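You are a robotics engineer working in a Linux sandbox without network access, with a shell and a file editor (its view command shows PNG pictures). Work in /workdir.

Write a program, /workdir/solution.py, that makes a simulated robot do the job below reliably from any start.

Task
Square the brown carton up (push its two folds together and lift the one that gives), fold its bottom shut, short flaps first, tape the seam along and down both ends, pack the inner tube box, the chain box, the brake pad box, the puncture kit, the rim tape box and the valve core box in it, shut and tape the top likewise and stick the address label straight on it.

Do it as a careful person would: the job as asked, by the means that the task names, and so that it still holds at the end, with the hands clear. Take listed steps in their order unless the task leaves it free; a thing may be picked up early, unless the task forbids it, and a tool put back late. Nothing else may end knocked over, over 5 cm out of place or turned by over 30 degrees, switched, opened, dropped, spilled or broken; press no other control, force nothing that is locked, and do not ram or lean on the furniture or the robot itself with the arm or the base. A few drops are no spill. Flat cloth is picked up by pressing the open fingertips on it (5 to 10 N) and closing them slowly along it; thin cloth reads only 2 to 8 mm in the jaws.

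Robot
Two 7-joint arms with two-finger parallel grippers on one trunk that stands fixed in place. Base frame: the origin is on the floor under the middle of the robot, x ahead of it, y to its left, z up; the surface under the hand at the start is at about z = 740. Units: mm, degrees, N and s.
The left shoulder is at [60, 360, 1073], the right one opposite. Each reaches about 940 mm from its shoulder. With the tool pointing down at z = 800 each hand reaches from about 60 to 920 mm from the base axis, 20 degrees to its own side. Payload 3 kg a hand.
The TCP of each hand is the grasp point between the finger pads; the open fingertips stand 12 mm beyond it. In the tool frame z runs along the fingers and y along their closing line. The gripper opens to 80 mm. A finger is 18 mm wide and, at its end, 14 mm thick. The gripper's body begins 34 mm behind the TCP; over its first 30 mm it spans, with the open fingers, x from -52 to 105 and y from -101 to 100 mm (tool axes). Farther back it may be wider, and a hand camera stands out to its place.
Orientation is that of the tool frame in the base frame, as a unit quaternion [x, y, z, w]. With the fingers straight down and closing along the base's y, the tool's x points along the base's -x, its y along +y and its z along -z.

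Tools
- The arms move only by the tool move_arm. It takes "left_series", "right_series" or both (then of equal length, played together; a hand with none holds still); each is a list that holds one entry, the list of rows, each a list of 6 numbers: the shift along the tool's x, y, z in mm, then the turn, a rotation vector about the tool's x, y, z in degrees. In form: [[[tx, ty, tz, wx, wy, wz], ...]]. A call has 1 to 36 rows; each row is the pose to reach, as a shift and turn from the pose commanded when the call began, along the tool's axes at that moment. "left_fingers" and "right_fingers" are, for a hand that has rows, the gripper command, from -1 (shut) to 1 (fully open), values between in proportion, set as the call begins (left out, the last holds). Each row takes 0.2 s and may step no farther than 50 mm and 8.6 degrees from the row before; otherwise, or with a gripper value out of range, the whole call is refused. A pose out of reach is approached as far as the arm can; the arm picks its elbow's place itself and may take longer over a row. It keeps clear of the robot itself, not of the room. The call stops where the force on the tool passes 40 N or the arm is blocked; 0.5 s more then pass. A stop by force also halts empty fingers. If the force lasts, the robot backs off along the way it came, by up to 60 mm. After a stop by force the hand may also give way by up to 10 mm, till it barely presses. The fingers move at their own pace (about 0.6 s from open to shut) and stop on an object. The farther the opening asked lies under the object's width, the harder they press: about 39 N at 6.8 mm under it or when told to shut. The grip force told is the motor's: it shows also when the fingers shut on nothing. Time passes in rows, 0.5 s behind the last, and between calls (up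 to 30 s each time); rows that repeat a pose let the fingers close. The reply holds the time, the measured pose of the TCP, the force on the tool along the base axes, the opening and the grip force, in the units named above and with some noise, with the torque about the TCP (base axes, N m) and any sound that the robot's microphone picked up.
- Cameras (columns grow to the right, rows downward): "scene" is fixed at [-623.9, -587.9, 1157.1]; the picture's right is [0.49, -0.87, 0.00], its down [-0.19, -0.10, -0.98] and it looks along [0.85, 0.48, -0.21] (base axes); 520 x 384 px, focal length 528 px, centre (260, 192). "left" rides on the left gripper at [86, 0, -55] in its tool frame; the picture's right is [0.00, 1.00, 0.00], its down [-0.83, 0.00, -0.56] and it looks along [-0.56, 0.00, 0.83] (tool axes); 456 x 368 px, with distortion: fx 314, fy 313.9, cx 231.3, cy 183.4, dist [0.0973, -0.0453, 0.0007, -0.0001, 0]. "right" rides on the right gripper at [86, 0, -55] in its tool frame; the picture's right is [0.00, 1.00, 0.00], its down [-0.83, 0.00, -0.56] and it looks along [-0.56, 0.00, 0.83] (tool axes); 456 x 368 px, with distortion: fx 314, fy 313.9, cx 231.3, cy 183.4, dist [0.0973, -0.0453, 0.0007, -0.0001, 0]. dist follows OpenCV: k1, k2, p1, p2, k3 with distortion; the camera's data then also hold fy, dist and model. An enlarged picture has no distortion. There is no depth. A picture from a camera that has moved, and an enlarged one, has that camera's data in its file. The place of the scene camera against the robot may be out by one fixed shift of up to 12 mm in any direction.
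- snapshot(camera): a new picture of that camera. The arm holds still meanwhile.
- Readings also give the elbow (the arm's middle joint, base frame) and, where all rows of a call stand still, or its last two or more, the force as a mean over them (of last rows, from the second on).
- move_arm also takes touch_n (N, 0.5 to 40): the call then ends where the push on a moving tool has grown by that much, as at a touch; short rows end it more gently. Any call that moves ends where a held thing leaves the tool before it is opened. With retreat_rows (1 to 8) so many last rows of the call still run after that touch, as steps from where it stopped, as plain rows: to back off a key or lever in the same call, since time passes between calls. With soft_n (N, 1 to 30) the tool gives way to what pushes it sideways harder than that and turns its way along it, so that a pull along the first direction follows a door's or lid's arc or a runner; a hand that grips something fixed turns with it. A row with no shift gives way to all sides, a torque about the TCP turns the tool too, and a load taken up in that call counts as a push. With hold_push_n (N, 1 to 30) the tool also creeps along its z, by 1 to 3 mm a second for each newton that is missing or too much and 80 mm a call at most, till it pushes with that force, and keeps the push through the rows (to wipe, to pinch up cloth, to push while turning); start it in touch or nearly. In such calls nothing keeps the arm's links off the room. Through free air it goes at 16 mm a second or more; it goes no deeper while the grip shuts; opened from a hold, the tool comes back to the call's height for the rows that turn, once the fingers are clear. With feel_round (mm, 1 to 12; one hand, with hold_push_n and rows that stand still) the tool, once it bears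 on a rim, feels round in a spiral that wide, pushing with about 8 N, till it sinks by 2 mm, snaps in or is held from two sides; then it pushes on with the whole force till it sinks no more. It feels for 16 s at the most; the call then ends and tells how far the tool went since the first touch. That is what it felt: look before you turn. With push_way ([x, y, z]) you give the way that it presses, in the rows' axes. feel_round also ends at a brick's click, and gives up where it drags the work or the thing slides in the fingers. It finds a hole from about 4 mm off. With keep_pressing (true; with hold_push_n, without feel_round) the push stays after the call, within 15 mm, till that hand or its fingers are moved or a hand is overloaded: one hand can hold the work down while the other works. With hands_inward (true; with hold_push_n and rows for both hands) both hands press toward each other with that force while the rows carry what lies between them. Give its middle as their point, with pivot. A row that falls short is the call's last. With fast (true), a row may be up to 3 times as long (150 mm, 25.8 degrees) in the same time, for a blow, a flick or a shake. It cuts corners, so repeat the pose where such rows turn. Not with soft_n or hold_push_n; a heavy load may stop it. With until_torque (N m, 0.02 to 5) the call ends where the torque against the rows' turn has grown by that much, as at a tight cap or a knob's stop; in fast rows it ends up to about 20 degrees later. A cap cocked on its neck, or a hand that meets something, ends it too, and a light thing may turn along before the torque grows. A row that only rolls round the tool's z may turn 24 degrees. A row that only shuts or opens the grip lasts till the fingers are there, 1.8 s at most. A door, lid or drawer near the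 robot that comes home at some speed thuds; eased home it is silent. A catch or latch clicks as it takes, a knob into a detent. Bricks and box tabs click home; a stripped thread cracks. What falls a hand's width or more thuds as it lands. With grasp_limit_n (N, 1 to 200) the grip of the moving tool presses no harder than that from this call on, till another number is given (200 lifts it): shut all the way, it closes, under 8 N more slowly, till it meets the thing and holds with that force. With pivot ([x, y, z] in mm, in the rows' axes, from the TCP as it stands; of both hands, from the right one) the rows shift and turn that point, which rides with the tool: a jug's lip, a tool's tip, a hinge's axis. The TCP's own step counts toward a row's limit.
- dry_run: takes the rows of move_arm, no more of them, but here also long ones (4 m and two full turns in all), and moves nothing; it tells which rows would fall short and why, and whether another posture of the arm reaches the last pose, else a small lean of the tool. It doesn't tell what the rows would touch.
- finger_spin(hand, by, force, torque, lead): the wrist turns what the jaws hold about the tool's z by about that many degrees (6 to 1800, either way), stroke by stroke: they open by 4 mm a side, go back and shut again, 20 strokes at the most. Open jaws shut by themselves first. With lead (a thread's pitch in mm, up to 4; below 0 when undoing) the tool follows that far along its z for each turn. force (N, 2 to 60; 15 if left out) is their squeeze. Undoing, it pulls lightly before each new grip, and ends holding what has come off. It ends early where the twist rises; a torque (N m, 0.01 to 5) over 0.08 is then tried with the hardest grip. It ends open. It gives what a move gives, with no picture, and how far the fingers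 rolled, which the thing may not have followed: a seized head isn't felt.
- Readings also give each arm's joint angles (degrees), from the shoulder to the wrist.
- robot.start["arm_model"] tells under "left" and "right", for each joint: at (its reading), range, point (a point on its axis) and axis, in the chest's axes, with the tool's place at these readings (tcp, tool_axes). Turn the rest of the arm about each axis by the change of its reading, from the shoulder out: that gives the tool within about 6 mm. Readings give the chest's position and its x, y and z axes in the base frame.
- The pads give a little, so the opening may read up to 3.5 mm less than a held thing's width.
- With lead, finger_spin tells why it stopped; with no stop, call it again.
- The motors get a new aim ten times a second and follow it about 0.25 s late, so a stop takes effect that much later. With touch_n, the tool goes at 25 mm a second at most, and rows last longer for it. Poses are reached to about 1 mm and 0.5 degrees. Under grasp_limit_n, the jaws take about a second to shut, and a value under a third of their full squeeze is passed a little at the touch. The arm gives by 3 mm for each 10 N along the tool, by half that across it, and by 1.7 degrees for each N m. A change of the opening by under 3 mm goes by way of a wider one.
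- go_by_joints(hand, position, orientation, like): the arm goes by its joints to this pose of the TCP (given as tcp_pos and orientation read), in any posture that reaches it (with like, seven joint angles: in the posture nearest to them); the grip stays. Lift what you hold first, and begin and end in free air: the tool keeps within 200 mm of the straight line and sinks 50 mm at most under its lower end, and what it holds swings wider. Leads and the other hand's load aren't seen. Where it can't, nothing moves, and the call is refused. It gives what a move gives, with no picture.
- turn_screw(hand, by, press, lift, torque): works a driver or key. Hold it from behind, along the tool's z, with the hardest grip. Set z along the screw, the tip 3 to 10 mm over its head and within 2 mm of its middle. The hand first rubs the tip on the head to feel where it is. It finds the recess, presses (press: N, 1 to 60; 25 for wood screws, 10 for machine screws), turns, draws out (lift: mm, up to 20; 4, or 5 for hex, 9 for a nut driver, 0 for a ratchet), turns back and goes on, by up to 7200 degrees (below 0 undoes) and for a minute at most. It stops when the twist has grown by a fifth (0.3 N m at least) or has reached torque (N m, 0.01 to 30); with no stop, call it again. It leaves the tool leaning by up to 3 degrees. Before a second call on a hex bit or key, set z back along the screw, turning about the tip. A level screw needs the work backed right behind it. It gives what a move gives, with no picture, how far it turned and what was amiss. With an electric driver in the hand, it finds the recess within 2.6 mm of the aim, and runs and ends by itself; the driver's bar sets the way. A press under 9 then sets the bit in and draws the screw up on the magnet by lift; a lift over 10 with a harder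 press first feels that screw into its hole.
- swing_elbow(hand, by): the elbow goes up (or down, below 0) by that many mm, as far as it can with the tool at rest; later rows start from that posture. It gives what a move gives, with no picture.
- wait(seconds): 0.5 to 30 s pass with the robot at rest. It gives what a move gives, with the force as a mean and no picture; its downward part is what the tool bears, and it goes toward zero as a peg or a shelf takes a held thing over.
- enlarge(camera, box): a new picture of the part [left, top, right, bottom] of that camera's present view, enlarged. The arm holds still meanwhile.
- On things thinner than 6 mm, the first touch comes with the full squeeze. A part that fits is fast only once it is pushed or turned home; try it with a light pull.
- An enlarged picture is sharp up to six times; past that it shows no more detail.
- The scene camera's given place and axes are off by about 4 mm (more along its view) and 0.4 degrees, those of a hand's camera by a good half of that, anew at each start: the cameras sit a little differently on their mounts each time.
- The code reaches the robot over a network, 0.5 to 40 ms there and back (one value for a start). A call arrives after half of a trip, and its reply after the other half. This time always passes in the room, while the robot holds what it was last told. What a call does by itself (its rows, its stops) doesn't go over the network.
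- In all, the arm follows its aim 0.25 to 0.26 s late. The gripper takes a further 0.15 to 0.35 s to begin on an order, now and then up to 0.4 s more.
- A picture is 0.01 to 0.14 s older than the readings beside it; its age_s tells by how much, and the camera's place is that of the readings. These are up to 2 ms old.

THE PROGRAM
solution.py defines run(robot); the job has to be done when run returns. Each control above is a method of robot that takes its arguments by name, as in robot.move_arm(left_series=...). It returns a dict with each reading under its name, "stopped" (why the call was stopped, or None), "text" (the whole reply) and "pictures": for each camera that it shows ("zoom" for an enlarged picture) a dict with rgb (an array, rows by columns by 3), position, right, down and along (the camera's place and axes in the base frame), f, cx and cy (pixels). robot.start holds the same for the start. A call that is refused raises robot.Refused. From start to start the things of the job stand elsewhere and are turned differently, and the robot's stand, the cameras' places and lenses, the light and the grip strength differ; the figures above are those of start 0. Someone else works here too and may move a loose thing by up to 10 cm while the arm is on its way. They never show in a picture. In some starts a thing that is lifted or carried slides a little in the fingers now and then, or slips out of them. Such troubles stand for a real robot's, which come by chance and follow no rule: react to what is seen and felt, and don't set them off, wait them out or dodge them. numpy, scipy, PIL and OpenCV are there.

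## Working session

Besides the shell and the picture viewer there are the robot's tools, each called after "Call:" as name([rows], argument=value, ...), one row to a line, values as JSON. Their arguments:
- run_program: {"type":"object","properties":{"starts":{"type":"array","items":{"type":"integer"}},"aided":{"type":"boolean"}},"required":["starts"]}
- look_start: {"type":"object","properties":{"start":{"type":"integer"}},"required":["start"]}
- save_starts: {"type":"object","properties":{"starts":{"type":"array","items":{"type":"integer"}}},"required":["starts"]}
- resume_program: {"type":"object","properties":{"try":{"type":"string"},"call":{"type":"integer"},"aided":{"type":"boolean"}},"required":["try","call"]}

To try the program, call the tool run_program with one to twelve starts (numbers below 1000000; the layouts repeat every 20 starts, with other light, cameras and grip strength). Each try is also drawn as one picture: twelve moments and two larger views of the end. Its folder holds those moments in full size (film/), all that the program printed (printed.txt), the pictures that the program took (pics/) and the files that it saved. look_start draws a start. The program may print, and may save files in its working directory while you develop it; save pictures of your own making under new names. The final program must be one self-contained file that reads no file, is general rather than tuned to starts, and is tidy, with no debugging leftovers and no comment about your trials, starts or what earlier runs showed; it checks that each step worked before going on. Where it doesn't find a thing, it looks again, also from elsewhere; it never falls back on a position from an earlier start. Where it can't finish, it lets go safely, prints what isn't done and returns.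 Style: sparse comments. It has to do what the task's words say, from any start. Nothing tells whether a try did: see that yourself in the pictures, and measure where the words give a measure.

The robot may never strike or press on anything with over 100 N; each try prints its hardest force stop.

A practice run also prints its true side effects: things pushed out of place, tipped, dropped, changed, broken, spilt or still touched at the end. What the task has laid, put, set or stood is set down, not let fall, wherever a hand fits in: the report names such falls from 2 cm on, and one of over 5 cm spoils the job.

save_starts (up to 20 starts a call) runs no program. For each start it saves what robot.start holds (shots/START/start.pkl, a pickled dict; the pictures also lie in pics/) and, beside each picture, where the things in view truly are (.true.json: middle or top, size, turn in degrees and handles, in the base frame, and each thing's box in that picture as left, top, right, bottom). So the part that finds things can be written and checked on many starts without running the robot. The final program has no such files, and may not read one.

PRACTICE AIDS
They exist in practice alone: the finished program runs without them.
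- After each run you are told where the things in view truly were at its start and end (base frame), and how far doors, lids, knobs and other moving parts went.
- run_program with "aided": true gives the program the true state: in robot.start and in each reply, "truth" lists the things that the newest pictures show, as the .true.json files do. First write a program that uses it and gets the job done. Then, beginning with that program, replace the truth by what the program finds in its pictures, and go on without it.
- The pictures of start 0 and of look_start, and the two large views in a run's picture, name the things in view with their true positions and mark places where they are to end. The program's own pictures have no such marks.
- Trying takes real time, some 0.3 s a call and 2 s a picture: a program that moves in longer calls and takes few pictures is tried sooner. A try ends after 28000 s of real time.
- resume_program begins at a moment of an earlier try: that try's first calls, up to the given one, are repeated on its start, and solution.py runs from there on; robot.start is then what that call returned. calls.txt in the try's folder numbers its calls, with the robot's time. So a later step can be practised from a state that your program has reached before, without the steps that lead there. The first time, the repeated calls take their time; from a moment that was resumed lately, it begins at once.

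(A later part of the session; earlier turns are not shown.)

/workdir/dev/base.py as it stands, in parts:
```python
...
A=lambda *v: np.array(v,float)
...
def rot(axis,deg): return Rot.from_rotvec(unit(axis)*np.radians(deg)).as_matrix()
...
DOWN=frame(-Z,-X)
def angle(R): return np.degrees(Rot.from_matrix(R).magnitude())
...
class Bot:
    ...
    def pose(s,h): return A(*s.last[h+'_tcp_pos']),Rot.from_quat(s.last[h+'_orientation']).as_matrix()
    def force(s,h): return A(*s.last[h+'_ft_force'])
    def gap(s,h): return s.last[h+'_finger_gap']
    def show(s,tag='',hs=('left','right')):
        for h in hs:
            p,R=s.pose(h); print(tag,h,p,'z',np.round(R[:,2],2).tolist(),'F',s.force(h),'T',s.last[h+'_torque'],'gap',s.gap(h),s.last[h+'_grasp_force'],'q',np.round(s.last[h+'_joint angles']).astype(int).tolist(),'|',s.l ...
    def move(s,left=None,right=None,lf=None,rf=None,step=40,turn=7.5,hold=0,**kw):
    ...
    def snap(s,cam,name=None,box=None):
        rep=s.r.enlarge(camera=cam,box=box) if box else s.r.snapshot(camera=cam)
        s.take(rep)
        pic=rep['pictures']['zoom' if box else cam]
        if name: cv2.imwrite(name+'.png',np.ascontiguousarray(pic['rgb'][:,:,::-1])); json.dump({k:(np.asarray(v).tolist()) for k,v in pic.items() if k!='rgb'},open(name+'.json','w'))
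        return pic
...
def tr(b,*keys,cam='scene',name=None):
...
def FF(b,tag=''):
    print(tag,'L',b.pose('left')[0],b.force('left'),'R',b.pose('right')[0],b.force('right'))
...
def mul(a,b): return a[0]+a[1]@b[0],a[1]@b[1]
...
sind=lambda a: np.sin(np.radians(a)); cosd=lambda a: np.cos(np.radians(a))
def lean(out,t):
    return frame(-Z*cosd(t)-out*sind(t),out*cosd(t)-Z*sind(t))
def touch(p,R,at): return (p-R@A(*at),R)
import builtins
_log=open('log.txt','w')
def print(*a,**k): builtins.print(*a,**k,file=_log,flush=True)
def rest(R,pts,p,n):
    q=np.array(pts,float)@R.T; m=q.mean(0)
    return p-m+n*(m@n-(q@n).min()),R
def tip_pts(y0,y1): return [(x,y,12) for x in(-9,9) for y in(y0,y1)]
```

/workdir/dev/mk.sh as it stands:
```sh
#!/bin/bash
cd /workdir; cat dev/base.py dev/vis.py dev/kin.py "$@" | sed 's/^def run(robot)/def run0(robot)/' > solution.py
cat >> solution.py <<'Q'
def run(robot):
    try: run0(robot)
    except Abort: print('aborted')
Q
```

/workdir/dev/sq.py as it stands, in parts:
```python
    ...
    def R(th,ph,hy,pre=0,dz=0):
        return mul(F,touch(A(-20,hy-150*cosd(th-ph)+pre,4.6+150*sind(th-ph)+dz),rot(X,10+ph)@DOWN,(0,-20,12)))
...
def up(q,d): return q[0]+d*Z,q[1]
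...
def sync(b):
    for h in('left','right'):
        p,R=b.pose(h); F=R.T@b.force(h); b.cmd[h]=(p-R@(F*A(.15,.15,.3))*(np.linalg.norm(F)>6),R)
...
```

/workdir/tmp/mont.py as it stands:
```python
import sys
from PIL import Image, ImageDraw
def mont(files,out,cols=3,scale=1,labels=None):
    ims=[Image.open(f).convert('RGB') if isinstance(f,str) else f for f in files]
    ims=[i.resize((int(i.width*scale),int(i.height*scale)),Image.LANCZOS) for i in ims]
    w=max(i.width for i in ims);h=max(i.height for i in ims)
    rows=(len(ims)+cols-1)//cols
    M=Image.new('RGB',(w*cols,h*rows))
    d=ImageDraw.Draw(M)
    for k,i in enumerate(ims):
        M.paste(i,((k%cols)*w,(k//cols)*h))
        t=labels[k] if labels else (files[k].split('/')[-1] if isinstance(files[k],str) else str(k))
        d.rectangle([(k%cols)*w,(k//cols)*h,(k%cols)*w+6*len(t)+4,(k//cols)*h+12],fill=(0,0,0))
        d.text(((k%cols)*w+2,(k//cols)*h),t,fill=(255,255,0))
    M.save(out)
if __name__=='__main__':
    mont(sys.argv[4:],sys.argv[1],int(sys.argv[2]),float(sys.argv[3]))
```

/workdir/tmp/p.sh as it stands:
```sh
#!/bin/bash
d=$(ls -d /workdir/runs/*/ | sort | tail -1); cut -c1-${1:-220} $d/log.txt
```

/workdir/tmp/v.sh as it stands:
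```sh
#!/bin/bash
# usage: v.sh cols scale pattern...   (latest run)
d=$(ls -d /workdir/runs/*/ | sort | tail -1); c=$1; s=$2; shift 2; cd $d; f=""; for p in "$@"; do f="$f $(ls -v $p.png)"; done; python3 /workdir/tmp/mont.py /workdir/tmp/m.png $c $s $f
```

View /workdir/tmp/m.png

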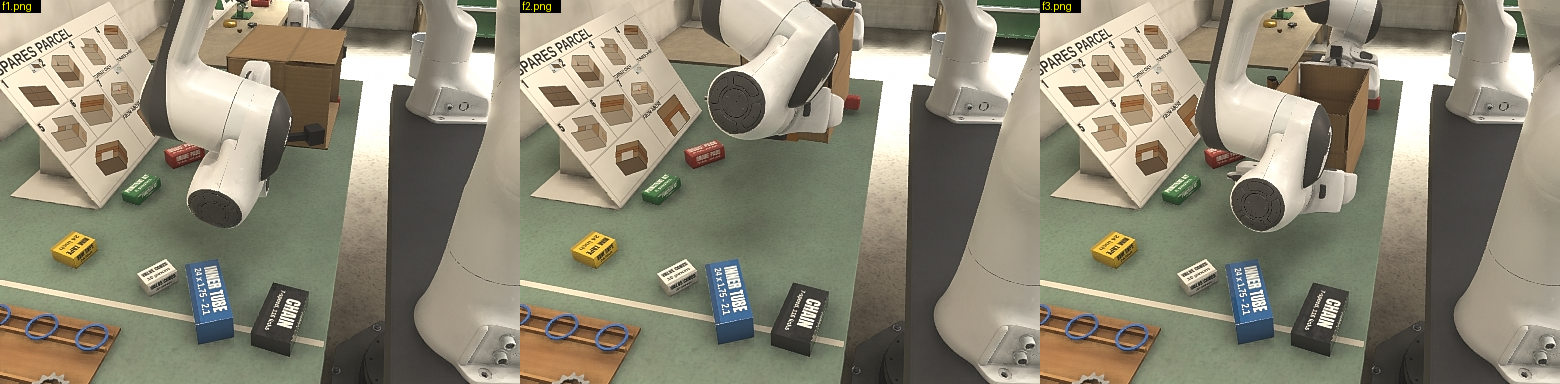

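```bash
cd /workdir; cat > tmp/pk.py <<'E'
import numpy as np,itertools,sys
exec(open('dev/base.py').read().split('import builtins')[0])
def edges(vs):
    return np.vstack([np.linspace(a,b,25) for a,b in itertools.combinations(np.array(vs,float),2)])
# tool x, y, height above tips
body=edges([(x*w,y*101,h) for x in(-1,1) for y in(-1,1) for w,h in((22,46),(30,76),(30,110))])
block=edges([(-52,y,h) for y in(-25,25) for h in(50,90)])
cam=edges([(x,y,h) for y in(-13,13) for x,h in((89,63),(105,76),(70,70),(90,95))]+[(30,0,85)])
l7=np.array([(50*cosd(a),50*sind(a),h) for a in range(0,360,20) for h in(117,150,190)])
H=np.vstack([body,block,cam,l7]); H[:,2]*=-1
def clear(P,sl,ss,others):
    out=[]
    for ax,hw,rim,sp,L,oh in((0,110,97,ss,72,75),(1,75,101,sl,76,110)):
        u=np.abs(P[:,ax])-hw; v=P[:,2]-rim
        n=-u*cosd(sp)+v*sind(sp); r=u*sind(sp)+v*cosd(sp)
        d=np.where(v<0,-u,np.where(r<0,np.hypot(u,v),np.where(r<L,n,np.hypot(n,r-L))))
        out.append(d.min())
    for c,s in others:
        q=np.abs(P-c)-s/2; out.append(np.where((q>0).any(1),np.linalg.norm(np.maximum(q,0),axis=1),q.max(1)).min())
    return min(out)
def best(size,x,y,z0,others,dep=12,sl=70,ss=70,m=4):
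    L,W,Hh=size; res=[]
    for r in range(0,27,2):
      for p in (0,4,8,12,16,20,25):
        for off in sorted({0,*np.linspace(-(L/2-13),L/2-13,7)}):
            if y==0 and abs(off)>15: continue
            Rb=rot(Y,-r*np.sign(x or 1)); R=Rb@lean(Y,-p)
            zmin=z0+W/2*sind(r)+Hh/2*cosd(r)
            for z in np.arange(zmin,zmin+45,1.5):
                t=A(x,y,z)+Rb@A(0,off,Hh/2-dep)
                if clear(t+H@R.T,sl,ss,others)>=m: res.append((round(z-z0-Hh/2,1),r,p,round(off),round(z-zmin,1))); break
    return sorted(res)[:4]
br=(A(48,-31,23),A(36,78,30)); ri=(A(-55,42,20),A(50,50,24)); pu=(A(-50,-31,19),A(40,75,22)); va=(A(47,42,20),A(34,50,24))
for sl in(45,70):
    print('sl',sl)
    print('punct',best((75,40,22),-50,-31,8,[],sl=sl))
    print('rim',best((50,50,24),-55,42,8,[pu],sl=sl))
    print('valve',best((50,34,24),47,42,8,[pu,ri],sl=sl))
    print('brake',best((78,36,30),48,-31,8,[pu,ri,va],sl=sl))
    print('tube',best((115,50,42),0,0,8,[pu,ri,va,br],sl=sl,dep=10))
    print('chain',best((95,55,28),0,0,50,[],sl=sl))
E
python3 tmp/pk.py | sed 's/np.float64//g'
```

```text
sl 45
punct [((20.6), 18, 8, 24, (15.0)), ((21.2), 20, 8, 24, (15.0)), ((23.2), 22, 8, 24, (16.5)), ((23.7), 24, 8, 24, (16.5))]
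rim [((18.7), 26, 25, -12, (9.0)), ((21.7), 26, 25, -8, (12.0)), ((22.6), 24, 25, -12, (13.5)), ((22.6), 24, 25, -8, (13.5))]
valve [((22.0), 22, 25, -12, (16.5)), ((22.0), 22, 25, -8, (16.5)), ((22.0), 22, 25, -4, (16.5)), ((24.2), 18, 20, -12, (19.5))]
brake [((13.8), 18, 8, 26, (9.0)), ((15.8), 20, 8, 26, (10.5)), ((16.2), 22, 8, 26, (10.5)), ((16.4), 16, 4, 17, (12.0))]
tube [((0.0), 0, 8, 0, (0.0)), ((0.0), 0, 12, 0, (0.0)), ((0.0), 0, 16, 15, (0.0)), ((0.0), 0, 20, 15, (0.0))]
chain [((0.0), 0, 0, -12, (0.0)), ((0.0), 0, 0, 0, (0.0)), ((0.0), 0, 4, -12, (0.0)), ((0.0), 0, 4, 0, (0.0))]
sl 70
punct [((20.6), 18, 8, 24, (15.0)), ((21.2), 20, 8, 24, (15.0)), ((23.2), 22, 8, 24, (16.5)), ((23.7), 24, 8, 24, (16.5))]
rim [((17.2), 26, 20, -12, (7.5)), ((18.1), 24, 20, -12, (9.0)), ((18.1), 24, 20, -8, (9.0)), ((18.1), 24, 20, -4, (9.0))]
valve [((18.6), 20, 16, -12, (13.5)), ((19.0), 22, 20, -12, (13.5)), ((19.0), 22, 20, -8, (13.5)), ((19.0), 22, 20, -4, (13.5))]
brake [((12.3), 18, 8, 26, (7.5)), ((14.3), 20, 8, 26, (9.0)), ((14.9), 16, 4, 17, (10.5)), ((15.3), 18, 4, 17, (10.5))]
tube [((0.0), 0, 4, 0, (0.0)), ((0.0), 0, 8, 0, (0.0)), ((0.0), 0, 8, 15, (0.0)), ((0.0), 0, 12, 0, (0.0))]
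chain [((0.0), 0, 0, -12, (0.0)), ((0.0), 0, 0, 0, (0.0)), ((0.0), 0, 0, 12, (0.0)), ((0.0), 0, 4, -12, (0.0))]
```

```bash
cd /workdir; python3 - <<'E'
s=open('tmp/pk.py').read().split('def best')[0]
s+='''
def best(size,x,y,z0,others,dep=12,sl=65,ss=70,m=4):
    L,W,Hh=size; res=[]
    cs=np.array(list(itertools.product((-W/2,W/2),(-L/2,L/2),(-Hh/2,Hh/2))))
    for r in range(10,27,2):
      for p in (0,4,8,12,16,20,25):
       for p0 in (-12,-6,0,6,12,18,24):
        for off in np.linspace(-(L/2-13),L/2-13,5)[[0,1] if y>0 else [3,4]]:
            R=rot(Y,-r*np.sign(x))@lean(Y,-p); Rb=R@lean(Y,-p0).T
            zmin=z0-(cs@Rb.T)[:,2].min()
            for z in np.arange(zmin,zmin+20,1.5):
                t=A(x,y,z)+Rb@A(0,off,Hh/2-dep)
                if clear(t+H@R.T,sl,ss,others)>=m and (t+(np.array([(a,b,0) for a in(-9,9) for b in(-W/2-20,W/2+20)]))@R.T)[:,2].min()>z0+2: res.append((round(z-z0-Hh/2,1),'r',r,'p',p,'p0',p0,'off',round(off),round(z-zmin,1),t.round().tolist())); break
    for q in sorted(res)[:4]: print('   ',*q)
br=(A(50,-30,23),A(36,78,30)); ri=(A(-56,40,20),A(50,50,24)); pu=(A(-52,-30,19),A(40,75,22)); va=(A(49,42,20),A(34,50,24))
print('punct');best((75,40,22),-52,-30,8,[])
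print('rim');best((50,50,24),-56,40,8,[pu])
print('valve');best((50,34,24),49,42,8,[pu,ri])
print('brake');best((78,36,30),50,-30,8,[pu,ri,va])
'''
open('tmp/pk2.py','w').write(s)
E
time python3 tmp/pk2.py | sed 's/np.float64//g'
```

```text
punct
    15.5 r 18 p 8 p0 -6 off 24 1.5 [-50.0, -6.0, 39.0]
    15.9 r 20 p 8 p0 -6 off 24 1.5 [-50.0, -6.0, 40.0]
    16.8 r 16 p 8 p0 -12 off 24 0.0 [-50.0, -7.0, 43.0]
    17.2 r 18 p 8 p0 -12 off 24 0.0 [-50.0, -7.0, 43.0]
rim
    17.3 r 26 p 20 p0 24 off -12 6.0 [-56.0, 28.0, 38.0]
    18.0 r 26 p 20 p0 18 off -12 7.5 [-56.0, 28.0, 38.0]
    18.2 r 24 p 20 p0 24 off -12 7.5 [-56.0, 28.0, 39.0]
    18.9 r 24 p 20 p0 18 off -12 9.0 [-56.0, 28.0, 39.0]
valve
    19.1 r 22 p 20 p0 24 off -12 12.0 [49.0, 30.0, 40.0]
    19.1 r 22 p 20 p0 24 off -6 12.0 [49.0, 36.0, 39.0]
    19.8 r 22 p 20 p0 18 off -12 13.5 [49.0, 30.0, 39.0]
    19.8 r 22 p 20 p0 18 off -6 13.5 [49.0, 36.0, 40.0]
brake
    9.9 r 18 p 8 p0 0 off 26 0.0 [48.0, -5.0, 39.0]
    11.7 r 20 p 8 p0 0 off 26 1.5 [48.0, -5.0, 41.0]
    12.0 r 22 p 8 p0 0 off 26 1.5 [48.0, -5.0, 41.0]
    12.1 r 18 p 8 p0 6 off 26 6.0 [49.0, -4.0, 39.0]
real	0m48.099s
user	0m48.036s
sys	0m0.124s
```

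```bash
cd /workdir; cat >> dev/sq.py <<'E'
SIDE={'long':(Y,75,101,76),'short':(X,110,97,72)}
def splay(b,C,kind,top):
    ax,hw,rim,L=SIDE[kind]
    def H(s,a,off=0,dz=0):
        o=s*ax; n=-o*cosd(a)+Z*sind(a); d=o*sind(a)+Z*cosd(a)
        return up(mul(C,rest(lean(o,15),tip_pts(-27,27),o*hw+rim*Z+(L-20)*d+off*n,n)),dz)
    b.move(left=H(1,0,12,70),right=H(-1,0,12,70),lf=26,rf=26)
    b.move(left=H(1,0,12),right=H(-1,0,12),step=25)
    for al in (range(0,61,10),list(range(70,top,10))+[top]):
        b.move(left=[H(1,a) for a in al],right=[H(-1,a) for a in al],step=12,hold=2); FF(b,al[-1]); tr(b,name=kind+'%d'%al[-1])
    al=range(top,40,-15)
    b.move(left=[H(1,a) for a in al]+[H(1,45,0,90)],right=[H(-1,a) for a in al]+[H(-1,45,0,90)],step=25); tr(b,name=kind+'z')
def run_home(b,C):
    b.move(left=(C[0]+A(0,230,320),DOWN),right=(C[0]+A(0,-230,320),DOWN))
E
cat > dev/e1.py <<'E'
def run(robot):
    b=Bot(robot); sync(b)
    C=(A(400,1,740),rot(Z,87.5))
    b.move(left=(A(330,120,1040),DOWN),right=[(A(480,-200,1040),rot(Z,90)@DOWN),(A(480,-100,1040),rot(Z,177)@DOWN)]); b.show()
    splay(b,C,'long',115); b.show()
    b.move(left=[(A(330,200,1040),DOWN),(A(400,200,1040),lean(Y,0))],right=[(A(480,-200,1040),rot(Z,177)@DOWN),(A(400,-200,1040),lean(-Y,0))]); b.show()
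    splay(b,C,'short',120); b.show()
    run_home(b,C); tr(b,'box','kit',name='end')
E
dev/mk.sh dev/sq.py dev/e1.py; tail -2 runs/040_start2/calls.txt
```

```text
213 312.6 s snapshot
214 317.0 s move_arm
```

Call:
resume_program(try="040_start2", call=214, aided=true)

```text
start 2: the program ran to its end; ended at 349 s after 21 calls; force stops 0; side effects: none; picture: runs/041_start2/film.png
truly, at the start (base frame, mm): brown carton middle [423.0, 100.0, 742.0], turned -90.0 degrees; inner tube box middle [420.0, 412.0, 761.0], turned 117.0 degrees; brown carton inside top [378.0, 100.0, 818.0], turned -90.0 degrees; chain box middle [314.0, 415.0, 754.0], turned 84.0 degrees; brake pad box middle [600.0, 31.0, 755.0], turned -131.0 degrees; puncture kit middle [638.0, 167.0, 751.0], turned -103.0 degrees; rim tape box middle [671.0, 353.0, 752.0], turned 77.0 degrees; valve core box middle [512.0, 381.0, 752.0], turned -127.0 degrees; address label middle [423.0, -410.0, 815.0], turned -90.0 degrees; brown carton back top flap middle [512.0, -50.0, 751.0], turned to 0.0 degrees (shut 90.0, open 0.0); brown carton back wall middle [423.0, -50.0, 751.0], turned to 178.0 degrees (shut 90.0, open 0.0); brown carton back bottom flap middle [334.0, -50.0, 751.0], turned to 0.0 degrees (shut 90.0, open 0.0); brown carton front top flap middle [512.0, 100.0, 742.0], turned to 0.0 degrees (shut 90.0, open 0.0); red tape gun middle [452.0, -254.0, 769.0], turned 0.0 degrees; brown carton left top flap middle [508.0, 135.0, 748.0], turned to 0.0 degrees (shut 90.0, open 0.0); brown carton left wall middle [423.0, 135.0, 748.0], turned to 2.0 degrees (shut 90.0, open 0.0)
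truly, at the end (base frame, mm): brown carton middle [476.0, 2.0, 792.0], turned -94.0 degrees; inner tube box middle [420.0, 412.0, 761.0], turned 117.0 degrees; brown carton inside top [400.0, 7.0, 748.0], turned -94.0 degrees; chain box middle [314.0, 415.0, 754.0], turned 84.0 degrees; brake pad box middle [600.0, 31.0, 755.0], turned -131.0 degrees; puncture kit middle [638.0, 167.0, 751.0], turned -103.0 degrees; rim tape box middle [671.0, 353.0, 752.0], turned 77.0 degrees; valve core box middle [512.0, 381.0, 752.0], turned -127.0 degrees; address label middle [423.0, -410.0, 815.0], turned -90.0 degrees; brown carton left top flap middle [408.0, 151.0, 854.0], turned to -66.7 degrees (shut 90.0, open 0.0); brown carton right top flap middle [391.0, -142.0, 855.0], turned to -65.0 degrees (shut 90.0, open 0.0); brown carton left wall middle [407.0, 116.0, 792.0], turned to 87.5 degrees (shut 90.0, open 0.0); brown carton right wall middle [392.0, -108.0, 792.0], turned to 87.5 degrees (shut 90.0, open 0.0); red tape gun middle [451.0, -256.0, 769.0], turned -1.0 degrees; brown carton back top flap middle [290.0, 8.0, 862.0], turned to -60.8 degrees (shut 90.0, open 0.0); brown carton front top flap middle [509.0, -1.0, 862.0], turned to -59.8 degrees (shut 90.0, open 0.0)
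truly, parts that move: brown carton back top flap turns from 90 (shut) to 0 (open) degrees: 0 at the start, -117 to 1.3 on the way, -60.8 at the end; brown carton back wall turns from 90 (shut) to 0 (open) degrees: 178 at the start, 92.5 to 178 on the way, 92.5 at the end; brown carton back bottom flap turns from 90 (shut) to 0 (open) degrees: 0 at the start, 0 to 90.3 on the way, 90.1 at the end; brown carton front top flap turns from 90 (shut) to 0 (open) degrees: 0 at the start, -116.1 to 0.3 on the way, -59.8 at the end; brown carton left top flap turns from 90 (shut) to 0 (open) degrees: 0 at the start, -126.9 to 0 on the way, -66.7 at the end; brown carton left wall turns from 90 (shut) to 0 (open) degrees: 2 at the start, 2 to 87.5 on the way, 87.5 at the end; brown carton right wall turns from 90 (shut) to 0 (open) degrees: 87.5 at the start, 87.5 to 87.5 on the way, 87.5 at the end; brown carton right bottom flap turns from 90 (shut) to 0 (open) degrees: 96.5 at the start, 93.1 to 96.5 on the way, 93.1 at the end
```

```bash
cd /workdir; tmp/p.sh | cut -c1-200; tmp/v.sh 3 1 'long*' 'short*'
```

```text
 left [ 329.7  119.4 1040.3] z [0.0, 0.0, -1.0] F [ 0.2 -0.5 -0.3] T [-0.01, 0.02, -0.03] gap 50.0 0.0 q [21, -33, 20, 154, 13, 58, 31] | None
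 right [ 479.3  -99.4 1040. ] z [-0.0, 0.0, -1.0] F [ 0.   0.4 -0.1] T [0.07, -0.01, 0.02] gap 49.9 0.1 q [113, -31, -74, 130, -33, 64, -120] | None
60 L [278.2   4.9 888.4] [ 3.5 -0.7  3. ] R [522.1  -3.1 888.8] [-3.4  0.5  2.5]
    C[477.0, 2.0, 792.0] y-92.0 t90 bbf=90.1 btf=-60.1 bw=92.5 fbf=90.3 ftf=-59.5 ltf=-0 rtf=-0 rw=87.5
115 L [270.2   4.8 833.2] [ 0.3 -0.4  6.1] R [529.3  -3.1 834.5] [-0.8 -0.1  6.4]
    C[477.0, 2.0, 792.0] y-92.0 t90 bbf=90.1 btf=-117 bw=92.5 fbf=90.3 ftf=-116.1 lbf=91.5 rbf=93.3 rtf=-0
    C[478.0, 2.0, 792.0] y-92.0 t90 bbf=90.1 btf=-60.9 bw=92.5 ftf=-60 ltf=-0 lw=87.5 rtf=-0 rw=87.5
 left [285.5   4.3 988.4] z [0.26, -0.01, -0.97] F [0.9 0.3 0.3] T [0.01, 0.04, 0.0] gap 26.0 0.0 q [23, -23, 40, 154, 4, 36, 56] | None
 right [510.1  -4.4 990.3] z [-0.26, 0.01, -0.97] F [ 0.   0.  -0.2] T [0.04, 0.02, -0.02] gap 25.9 0.0 q [152, -44, -103, 107, -33, 75, -117] | None
 left [ 399.4  199.3 1039.8] z [-0.01, -0.0, -1.0] F [0.3 0.1 0.6] T [0.0, -0.03, 0.0] gap 26.0 0.0 q [37, -29, -11, 152, -6, 57, -60] | None
 right [ 399.5 -199.7 1040.3] z [-0.0, 0.0, -1.0] F [-0.2  0.6 -0.1] T [-0.01, 0.02, 0.01] gap 25.9 0.2 q [72, -40, -44, 150, -30, 63, -40] | None
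60 L [406.3 155.5 881. ] [-0.4 -3.   3.3] R [ 392.8 -151.8  881.4] [0.1 3.8 0.9]
    C[476.0, 2.0, 792.0] y-94.0 t90 btf=-60.8 ftf=-59.9 lbf=91.3 ltf=-60.5 lw=87.5 rbf=93.1 rtf=-61.9 rw=87.5
120 L [406.4 160.  826.3] [ 0.1 -0.5  5.1] R [ 392.8 -156.7  825.3] [0.1 0.4 4.2]
    C[477.0, 2.0, 792.0] y-94.0 t90 bw=92.5 fbf=90.3 lbf=91.2 ltf=-126.9 lw=87.5 rbf=93.1 rtf=-124.6 rw=87.5
    C[476.0, 2.0, 792.0] y-94.0 t90 btf=-60.8 bw=92.5 ftf=-59.8 lbf=91.2 ltf=-66.7 lw=87.5 rbf=93.1 rtf=-65 rw=87.5
 left [406.8 146.4 980.1] z [-0.01, -0.26, -0.97] F [0.4 0.5 0.5] T [-0.01, 0.02, 0.03] gap 26.1 0.0 q [46, -20, -18, 156, 12, 37, -74] | None
 right [ 394.1 -142.8  980.5] z [0.01, 0.26, -0.97] F [ 0.3 -0.1 -0.3] T [0.0, -0.01, -0.03] gap 25.9 0.1 q [77, -32, -52, 158, -21, 36, -44] | None
    C[476.0, 2.0, 792.0] y-94.0 t90 brake pad box[600.0, 31.0, 755.0] y-131.0 t0 btf=-60.8 chain box[314.0, 415.0, 754.0] y84.0 t0 ftf=-59.8 inner tube box[420.0, 412.0, 761.0] y117.0 t0 ltf=-66.7 lw=
```

View /workdir/tmp/m.png

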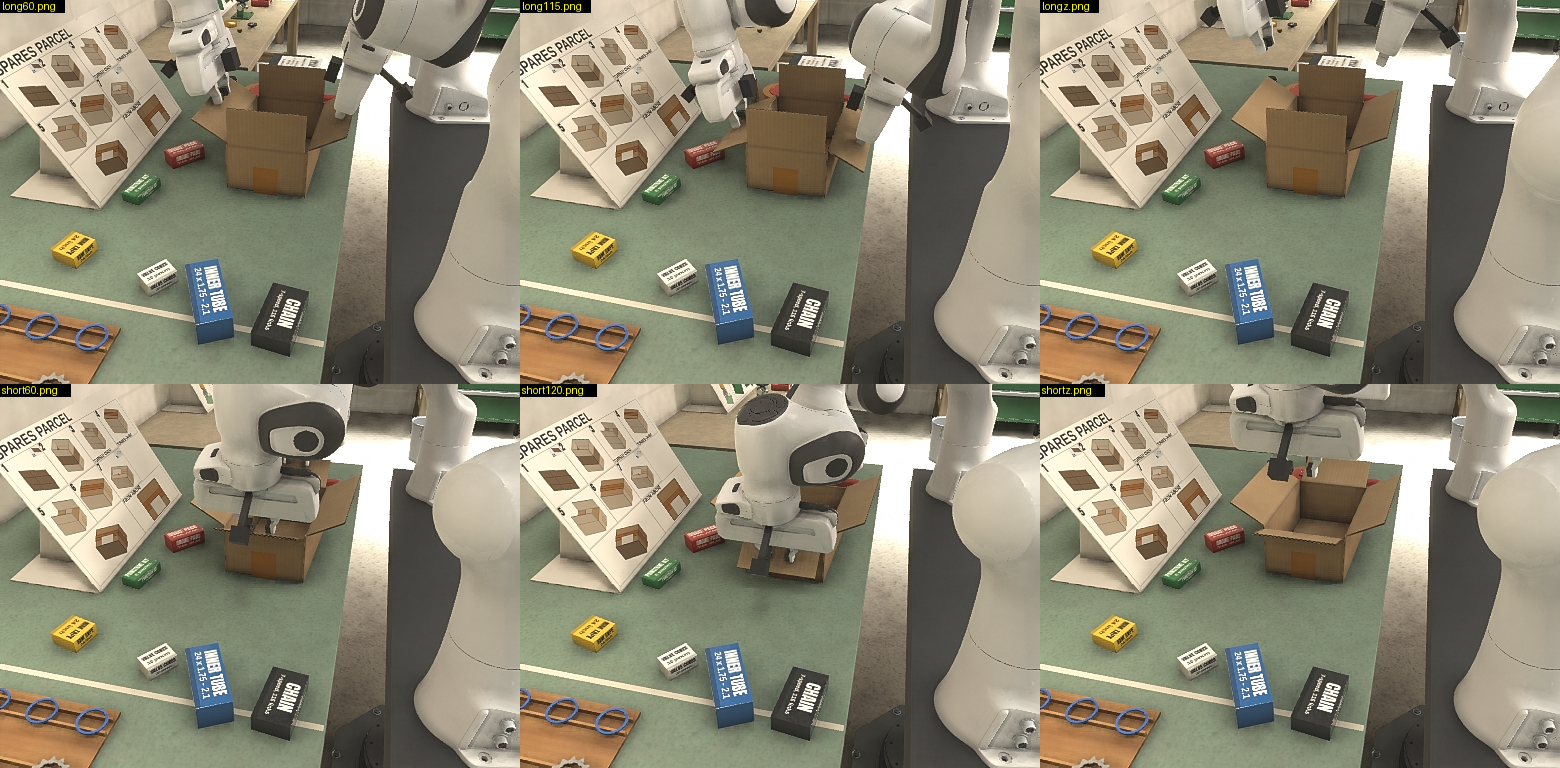

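```bash
cd /workdir; cat >> dev/sq.py <<'E'
GOODS={'puncture kit':((75,40,22),(-52,-32,8),18,8,-4,24),'rim tape box':((50,50,24),(-56,36,8),22,16,18,-12),
 'valve core box':((50,34,24),(49,39,8),20,16,18,-12),'brake pad box':((78,36,30),(50,-31,8),18,8,2,25),
 'inner tube box':((115,50,42),(0,0,8),0,8,8,0),'chain box':((95,55,28),(0,0,50),0,4,4,0)}
def pack(b,C,name,xy,yaw,dep=12):
    (L,W,H),(x,y,z0),r,p,p0,off=GOODS[name]
    Rb=min((rot(Z,yaw+s*90) for s in(1,-1)),key=lambda R:angle(R.T@C[1]))
    G=touch(A(0,off,H/2-dep),lean(Y,-p0),(0,0,12)); P=mul((A(*xy,740+H/2),Rb),G)
    b.move(left=[(A(*P[0][:2],980),P[1])],lf=min(W+22,80)); b.move(left=P,step=30); b.move(lf=0,hold=4); g=b.gap('left')
    Rp=rot(Y,-r*np.sign(x))@lean(Y,-p)@G[1].T
    zc=z0+(np.abs(Rp[2])@A(W,L,H))/2
    Q=mul(mul(C,(A(x,y,zc),Rp)),G)
    b.move(left=[(A(*P[0][:2],980),P[1]),(A(*Q[0][:2],980),Q[1]),up(Q,28)],step=30); tr(b,name[:4],name='p_'+name[:4])
    b.move(left=up(Q,-3),step=3,touch_n=3); print(name,'gap',g,'above',b.pose('left')[0][2]-Q[0][2],b.force('left')); b.snap('left','h_'+name[:4]); 
    z1=[t['centre'] for t in b.truth if t['name']==name]
    b.move(lf=W+8,hold=3); b.move(left=(A(*b.cmd['left'][0][:2],980),Q[1]),step=30); b.snap('left','q_'+name[:4])
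    for t in b.truth:
        if t['name']==name: print('  ',z1,t['centre'],C[1].T@(A(*t['centre'])-C[0]),t['yaw'],t['tilt'])
        if t['name']=='brown carton inside': print('  ',t)
E
cat > dev/e1.py <<'E'
def run(robot):
    b=Bot(robot); sync(b); b.lax=1
    C=(A(400,4.5,740),rot(Z,86.5))
    b.move(right=(A(400,-330,1060),DOWN))
    for n,xy,yaw in (('puncture kit',(638,167),-103),('rim tape box',(671,353),77),('valve core box',(512,381),-127),('brake pad box',(600,31),-131),('inner tube box',(420,412),117),('chain box',(314,415),84)):
        pack(b,C,n,xy,yaw)
    run_home(b,C); tr(b,name='end')
E
dev/mk.sh dev/sq.py dev/e1.py; tail -1 runs/041_start2/calls.txt
```

```text
235 349.4 s snapshot
```

Call:
resume_program(try="041_start2", call=235, aided=true)

```text
start 2: the program ran to its end; ended at 468 s after 63 calls; force stops 0; side effects: valve core box was let fall 2 cm into its place; picture: runs/042_start2/film.png
truly, at the start (base frame, mm): brown carton middle [423.0, 100.0, 742.0], turned -90.0 degrees; inner tube box middle [420.0, 412.0, 761.0], turned 117.0 degrees; brown carton inside top [378.0, 100.0, 818.0], turned -90.0 degrees; chain box middle [314.0, 415.0, 754.0], turned 84.0 degrees; brake pad box middle [600.0, 31.0, 755.0], turned -131.0 degrees; puncture kit middle [638.0, 167.0, 751.0], turned -103.0 degrees; rim tape box middle [671.0, 353.0, 752.0], turned 77.0 degrees; valve core box middle [512.0, 381.0, 752.0], turned -127.0 degrees; address label middle [423.0, -410.0, 815.0], turned -90.0 degrees; brown carton back top flap middle [512.0, -50.0, 751.0], turned to 0.0 degrees (shut 90.0, open 0.0); brown carton back wall middle [423.0, -50.0, 751.0], turned to 178.0 degrees (shut 90.0, open 0.0); brown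 carton back bottom flap middle [334.0, -50.0, 751.0], turned to 0.0 degrees (shut 90.0, open 0.0); brown carton front top flap middle [512.0, 100.0, 742.0], turned to 0.0 degrees (shut 90.0, open 0.0); red tape gun middle [452.0, -254.0, 769.0], turned 0.0 degrees; brown carton left top flap middle [508.0, 135.0, 748.0], turned to 0.0 degrees (shut 90.0, open 0.0); brown carton left wall middle [423.0, 135.0, 748.0], turned to 2.0 degrees (shut 90.0, open 0.0)
truly, at the end (base frame, mm): brown carton middle [478.0, -9.0, 792.0], turned -96.0 degrees; inner tube box middle [400.0, 5.0, 765.0], turned 176.0 degrees; brown carton inside top [402.0, -2.0, 748.0], turned -96.0 degrees; chain box middle [398.0, 5.0, 800.0], turned -4.0 degrees; brake pad box middle [442.0, 51.0, 762.0], turned 174.0 degrees; puncture kit middle [430.0, -58.0, 758.0], turned 170.0 degrees; rim tape box middle [363.0, -58.0, 759.0], turned -2.0 degrees; valve core box middle [373.0, 51.0, 759.0], turned 178.0 degrees; address label middle [423.0, -410.0, 815.0], turned -90.0 degrees; brown carton right top flap middle [389.0, -151.0, 855.0], turned to -65.0 degrees (shut 90.0, open 0.0); brown carton left top flap middle [414.0, 141.0, 855.0], turned to -65.5 degrees (shut 90.0, open 0.0); brown carton right wall middle [390.0, -116.0, 792.0], turned to 87.5 degrees (shut 90.0, open 0.0); brown carton left wall middle [412.0, 106.0, 792.0], turned to 87.4 degrees (shut 90.0, open 0.0); red tape gun middle [451.0, -256.0, 769.0], turned -1.0 degrees; brown carton front top flap middle [514.0, -13.0, 855.0], turned to -71.0 degrees (shut 90.0, open 0.0); brown carton back top flap middle [291.0, 3.0, 862.0], turned to -60.9 degrees (shut 90.0, open 0.0)
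truly, parts that move: brown carton back top flap turns from 90 (shut) to 0 (open) degrees: 0 at the start, -118.6 to 1.3 on the way, -60.9 at the end; brown carton back wall turns from 90 (shut) to 0 (open) degrees: 178 at the start, 92.5 to 178 on the way, 92.5 at the end; brown carton back bottom flap turns from 90 (shut) to 0 (open) degrees: 0 at the start, 0 to 90.1 on the way, 90 at the end; brown carton front top flap turns from 90 (shut) to 0 (open) degrees: 0 at the start, -129.5 to 0.3 on the way, -71 at the end; brown carton left top flap turns from 90 (shut) to 0 (open) degrees: 0 at the start, -126.2 to 0 on the way, -65.5 at the end; brown carton left wall turns from 90 (shut) to 0 (open) degrees: 2 at the start, 2 to 87.5 on the way, 87.4 at the end; brown carton right top flap turns from 90 (shut) to 0 (open) degrees: -0 at the start, -125.8 to -0 on the way, -65 at the end; brown carton right wall turns from 90 (shut) to 0 (open) degrees: 87.5 at the start, 87.5 to 87.5 on the way, 87.5 at the end
```

```bash
cd /workdir; tmp/p.sh | cut -c1-200 | grep -v '^    C'; tmp/v.sh 4 0.8 'h_*' 'q_*'
```

```text
STOP stopped in row 11 (left hand): the force on the tool changed by as much as was asked; the 
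puncture kit gap 39.4 above -0.1454369336504442 [ 0.6 -0.7 -0.3]
   {'name': 'brown carton inside', 'top': [398.0, 5.0, 748.0], 'size': [208.0, 138.0], 'yaw': -94.0}
   [[429.0, -48.0, 772.0]] [427.0, -50.0, 758.0] [-52.8 -30.3  18. ] 172.0 0
STOP stopped in row 9 (left hand): the force on the tool changed by as much as was asked; the c
rim tape box gap 48.5 above 10.222955554803661 [2.  0.4 0.4]
   {'name': 'brown carton inside', 'top': [398.0, 5.0, 748.0], 'size': [208.0, 138.0], 'yaw': -94.0}
   [[359.0, -48.0, 780.0]] [359.0, -51.0, 759.0] [-57.9  37.5  19. ] -3.0 0
STOP stopped in row 8 (left hand): the force on the tool changed by as much as was asked; the c
valve core box gap 32.4 above 12.46332148822546 [-0.4  0.5  1.1]
   {'name': 'brown carton inside', 'top': [398.0, 5.0, 748.0], 'size': [208.0, 138.0], 'yaw': -94.0}
   [[366.0, 54.0, 779.0]] [368.0, 57.0, 759.0] [50.4 35.1 19. ] 177.0 0
STOP stopped in row 10 (left hand): the force on the tool changed by as much as was asked; the 
brake pad box gap 35.2 above 5.848447307737729 [1.  0.2 0.2]
   {'name': 'brown carton inside', 'top': [402.0, -3.0, 748.0], 'size': [208.0, 138.0], 'yaw': -96.0}
   [[437.0, 48.0, 788.0]] [442.0, 50.0, 762.0] [ 48.  -39.1  22. ] 174.0 0
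STOP stopped in row 10 (left hand): the force on the tool changed by as much as was asked; the 
inner tube box gap 49.6 above 6.216783175101227 [ 0.3  0.2 -1.9]
   [[400.0, 5.0, 775.0]] [400.0, 5.0, 765.0] [ 0.5  0.  25. ] 176.0 0
   {'name': 'brown carton inside', 'top': [402.0, -2.0, 748.0], 'size': [208.0, 138.0], 'yaw': -96.0}
chain box gap 54.8 above -1.4707686031179037 [ 0.4  0.  -3.8]
   [[399.0, 5.0, 801.0]] [398.0, 5.0, 800.0] [ 0.4  2.  60. ] -4.0 0Traceback (most recent call last):
  File "/workdir/tmp/mont.py", line 17, in <module>
    mont(sys.argv[4:],sys.argv[1],int(sys.argv[2]),float(sys.argv[3]))
    ~~~~^^^^^^^^^^^^^^^^^^^^^^^^^^^^^^^^^^^^^^^^^^^^^^^^^^^^^^^^^^^^^^
  File "/workdir/tmp/mont.py", line 4, in mont
    ims=[Image.open(f).convert('RGB') if isinstance(f,str) else f for f in files]
         ~~~~~~~~~~^^^
    fp = builtins.open(filename, "rb")
FileNotFoundError: [Errno 2] No such file or directory: 'h_rim'
```

View /workdir/tmp/m.png

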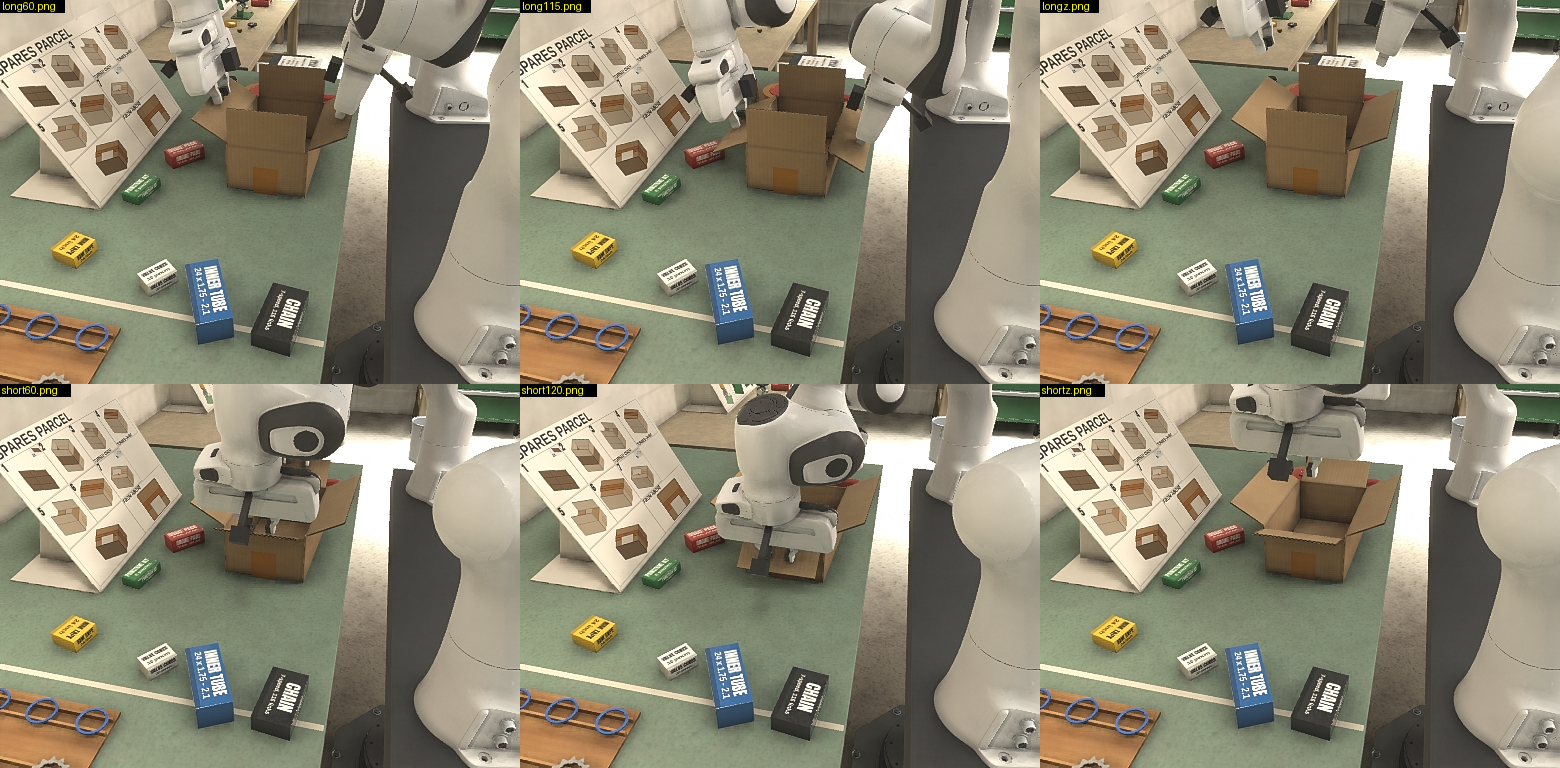

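```bash
cd /workdir; for r in 026 027 035 038; do echo "== $r"; sed -n '/^def run0/,/^def run(/p' runs/${r}_start2/solution.py | head -48 | cut -c1-230; done; tail -1 runs/042_start2/calls.txt
```

```text
== 026
def run0(robot):
    b=Bot(robot); b.lax=1
    C=(A(397.5,18,740),rot(Z,-1))
    G=(A(76.75,0,240),lean(Y,0))
    b.move(left=up(mul(C,G),60),right=(A(400,-250,1100),lean(-Y,0)),lf=40)
    b.move(left=mul(C,G),step=20); b.move(lf=0,hold=4); b.show()
    D=(A(420,20,740),rot(Z,90))
    Ts=[(C[0]+(D[0]-C[0])*k+1*Z,rot(Z,-1+91*k)) for k in np.linspace(0,1,14)]
    b.move(left=[mul(T,G) for T in Ts]+[mul(D,G)],hold=2); b.move(lf=40,hold=3); tr(b,name='y')
    b.move(left=up(mul(D,G),70))
    H=longs(b,(D[0],np.eye(3)),177)
    b.move(left=H(1,30,45,10),right=H(-1,30,45,10),step=8); tr(b,name='m')
def run(robot):
== 027
def run0(robot):
    b=Bot(robot)
    H=shortH((A(397.5,18,740),rot(Z,-1)),173)
    b.move(left=H(1,50,60,20),right=H(-1,50,60,20),lf=80,rf=80)
    for top in (135,145,152,160,168):
        al=list(range(60,top,10))+[top]
        b.move(left=[H(1,a) for a in al],right=[H(-1,a) for a in al],step=10,hold=4); FF(b,top); tr(b,name='f%d'%top)
        al=list(range(top,49,-10))
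        b.move(left=[H(1,a) for a in al],right=[H(-1,a) for a in al],step=10,hold=4); tr(b)
    b.move(left=H(1,0,160,50),right=H(-1,0,160,50)); tr(b,name='g')
def run(robot):
== 035
def run0(robot):
    b=Bot(robot); sync(b)
    D=(A(416.5,48,740),rot(Z,46))
    def Gp(x,z,ln): return mul(mul(D,(A(x,0,z),gunR(-X,ln))),GT)
    def F(): return D[1].T@(b.force('right')+4.2*Z)
    def rep(tag):
        g=mul(inv(D),mul(b.pose('right'),inv(GT))); print(tag,g[0],'F',F(),'T %.2f'%(D[1].T@A(*b.last['right_torque']))[1],'L',D[1].T@b.force('left'),b.gap('right'))
    b.move(left=up(b.cmd['left'],-2))
    x=136; b.move(right=Gp(x,125,0),hold=2); rep('in')
    while F()[0]<4 and x>112:
        x-=2.5; b.move(right=Gp(x,125,0),hold=1); rep(x)
    b.move(right=Gp(x,177,0),step=8,hold=1); rep('up')
    b.move(right=[Gp(x-9+9*cosd(a),180.5+9.5*sind(a),0) for a in range(0,91,15)],step=5,hold=1); rep('arc'); tr(b)
    z=190
    for xx in (100,88,76):
        b.move(right=Gp(xx,z,0),step=6,hold=1); rep(xx); tr(b); z-=(8-F()[2])/3
    b.move(left=up(b.cmd['left'],60)); tr(b)
    HP=lambda dz: mul(D,rest(lean(Y,45),tip_pts(-30,30),A(20,58,180.5+dz),Z))
    b.move(left=[mul(D,(A(-40,110,260),lean(az(45),20))),HP(40)],lf=50); b.move(left=HP(-7),step=8,hold=1); b.show(); tr(b,name='a')
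    for xx,ln in ((40,0),(0,10),(-40,25),(-80,42),(-104,56)):
        b.move(right=Gp(xx,z,ln),step=8,hold=1); rep(xx); z-=(8-F()[2])/3
    b.show(); tr(b,name='b')
def az(a): return A(cosd(a),sind(a),0)
def run(robot):
== 038
def run0(robot):
    b=Bot(robot); sync(b)
    D=(A(416.5,48,740),rot(Z,46))
    def Gp(x,z,ln): return mul(mul(D,(A(x,0,z),gunR(-X,ln))),GT)
    def F(): return D[1].T@(b.force('right')+4.2*Z)
    def rep(tag):
        t=b.last.get('text','');i=t.find('sound')
        g=mul(inv(D),mul(b.pose('right'),inv(GT))); print(tag,g[0],'F',F(),'T %.2f'%(D[1].T@A(*b.last['right_torque']))[1],'L',D[1].T@b.force('left'),b.gap('right'),t[i:i+60] if i>=0 else '')
    b.cmd['right']=Gp(-104,188,56)
    b.move(right=Gp(-112,188,56),hold=1); rep('e')
    for x,z in((-124,189),(-134,183),(-135,170),(-135,160),(-135,150)):
        b.move(right=Gp(x,z,56),step=4,hold=1); rep(z)
    while F()[0]>-2.5 and x<-115:
        x+=1.5; b.move(right=Gp(x,150,56),hold=1); rep(x)
    for z in(153,156,153,150,147,144,140,135,127):
        b.move(right=Gp(x,z,56),step=6,hold=1); rep(z); x+=np.clip((4+F()[0])/4,-2,.7)
    b.show(hs=['right'])
    for ln in (50,44,40,36,32,28,24,20):
        b.move(right=Gp(x,127,ln),turn=2,hold=1); rep(ln)
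        if F()[0]<-7: x+=(5+F()[0])/1.6
    b.move(right=Gp(-160,127,20),step=5,hold=1); rep('out')
    b.move(right=Gp(-160,260,20),step=15,hold=1); rep('up'); tr(b,name='a')
    b.move(right=mul(mul(D,(A(-100,-200,280),gunR(-X,0))),GT))
    b.move(left=up(b.cmd['left'],80))
    go(b,'left',campose(mul(D,(A(-260,60,300),X))[0],mul(D,(A(-113,0,150),X))[0],D[1][:,0])); b.snap('left','l')
def run(robot):
298 467.9 s snapshot
```

```bash
cd /workdir; cat runs/027_start2/log.txt | cut -c1-200; python3 tmp/mont.py tmp/m.png 2 1.2 runs/027_start2/f135.png runs/027_start2/f160.png
```

```text
135 L [399.5 145.4 893.9] [ 0.9 -4.5  2.2] R [ 394.9 -109.8  892.6] [0.3 4.5 2.7]
    C[321.0, 20.0, 866.0] y-92.0 t90 bw=89.4 fbf=0 lbf=130.2 ltf=-0 lw=90.5 rbf=133.2 rtf=-0 rw=90.6
    C[321.0, 20.0, 866.0] y-91.0 t90 bbf=0 fbf=0 lbf=74 ltf=-0 lw=90.2 rbf=74.4 rtf=-0 rw=90.2
145 L [399.2 150.  889.2] [ 0.9 -6.   0.4] R [ 395.4 -115.3  889.3] [0.2 3.7 2.2]
    C[321.0, 20.0, 866.0] y-91.0 t90 bbf=0 bw=90.1 fbf=0 lbf=142 ltf=-0 lw=89.9 rbf=143.4 rtf=-0 rw=89.9
    C[321.0, 20.0, 866.0] y-91.0 t90 bbf=0 fbf=0 lbf=80.1 lw=89.6 rbf=80.7 rtf=-0 rw=89.6
152 L [398.9 152.9 888.1] [ 0.2 -4.3  0.7] R [ 395.3 -118.9  886.6] [-0.1  4.2  0.9]
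    C[321.0, 20.0, 866.0] y-91.0 t90 bbf=0 bw=90.9 fbf=0 lbf=147.4 ltf=-0 lw=89.1 rbf=152 rtf=-0 rw=89.1
    C[321.0, 20.0, 866.0] y-91.0 t90 bbf=0 fbf=0 lbf=84.8 ltf=-0 lw=88.6 rbf=86.6 rw=88.6
160 L [399.6 156.6 885.3] [-0.2 -5.4  1.4] R [ 394.3 -123.1  885.2] [1.  4.4 1.8]
    C[321.0, 20.0, 866.0] y-90.0 t90 bbf=0 bw=91 fbf=0 lbf=155.3 ltf=-0 lw=89 rbf=159.7 rtf=-0 rw=89
    C[321.0, 20.0, 866.0] y-90.0 t90 bbf=0 fbf=0 lbf=89.5 ltf=-0 lw=88.7 rbf=91.8 rw=88.7
168 L [399.9 160.9 883.3] [-0.4 -4.1  3.5] R [ 395.  -126.2  883.3] [-0.9  5.7  5.8]
    C[321.0, 19.0, 866.0] y-90.0 t90 bbf=0 bw=91 fbf=0 lbf=164 ltf=-0 lw=89 rbf=167 rtf=-0 rw=89
    C[321.0, 20.0, 866.0] y-90.0 t90 bbf=0 fbf=0 lbf=94.7 ltf=-0 lw=88.9 rbf=96.8 rw=88.9
    C[321.0, 20.0, 866.0] y-90.0 t90 bbf=0 fbf=0 lbf=94.7 ltf=-0 lw=88.9 rbf=96.8 rw=88.9
```

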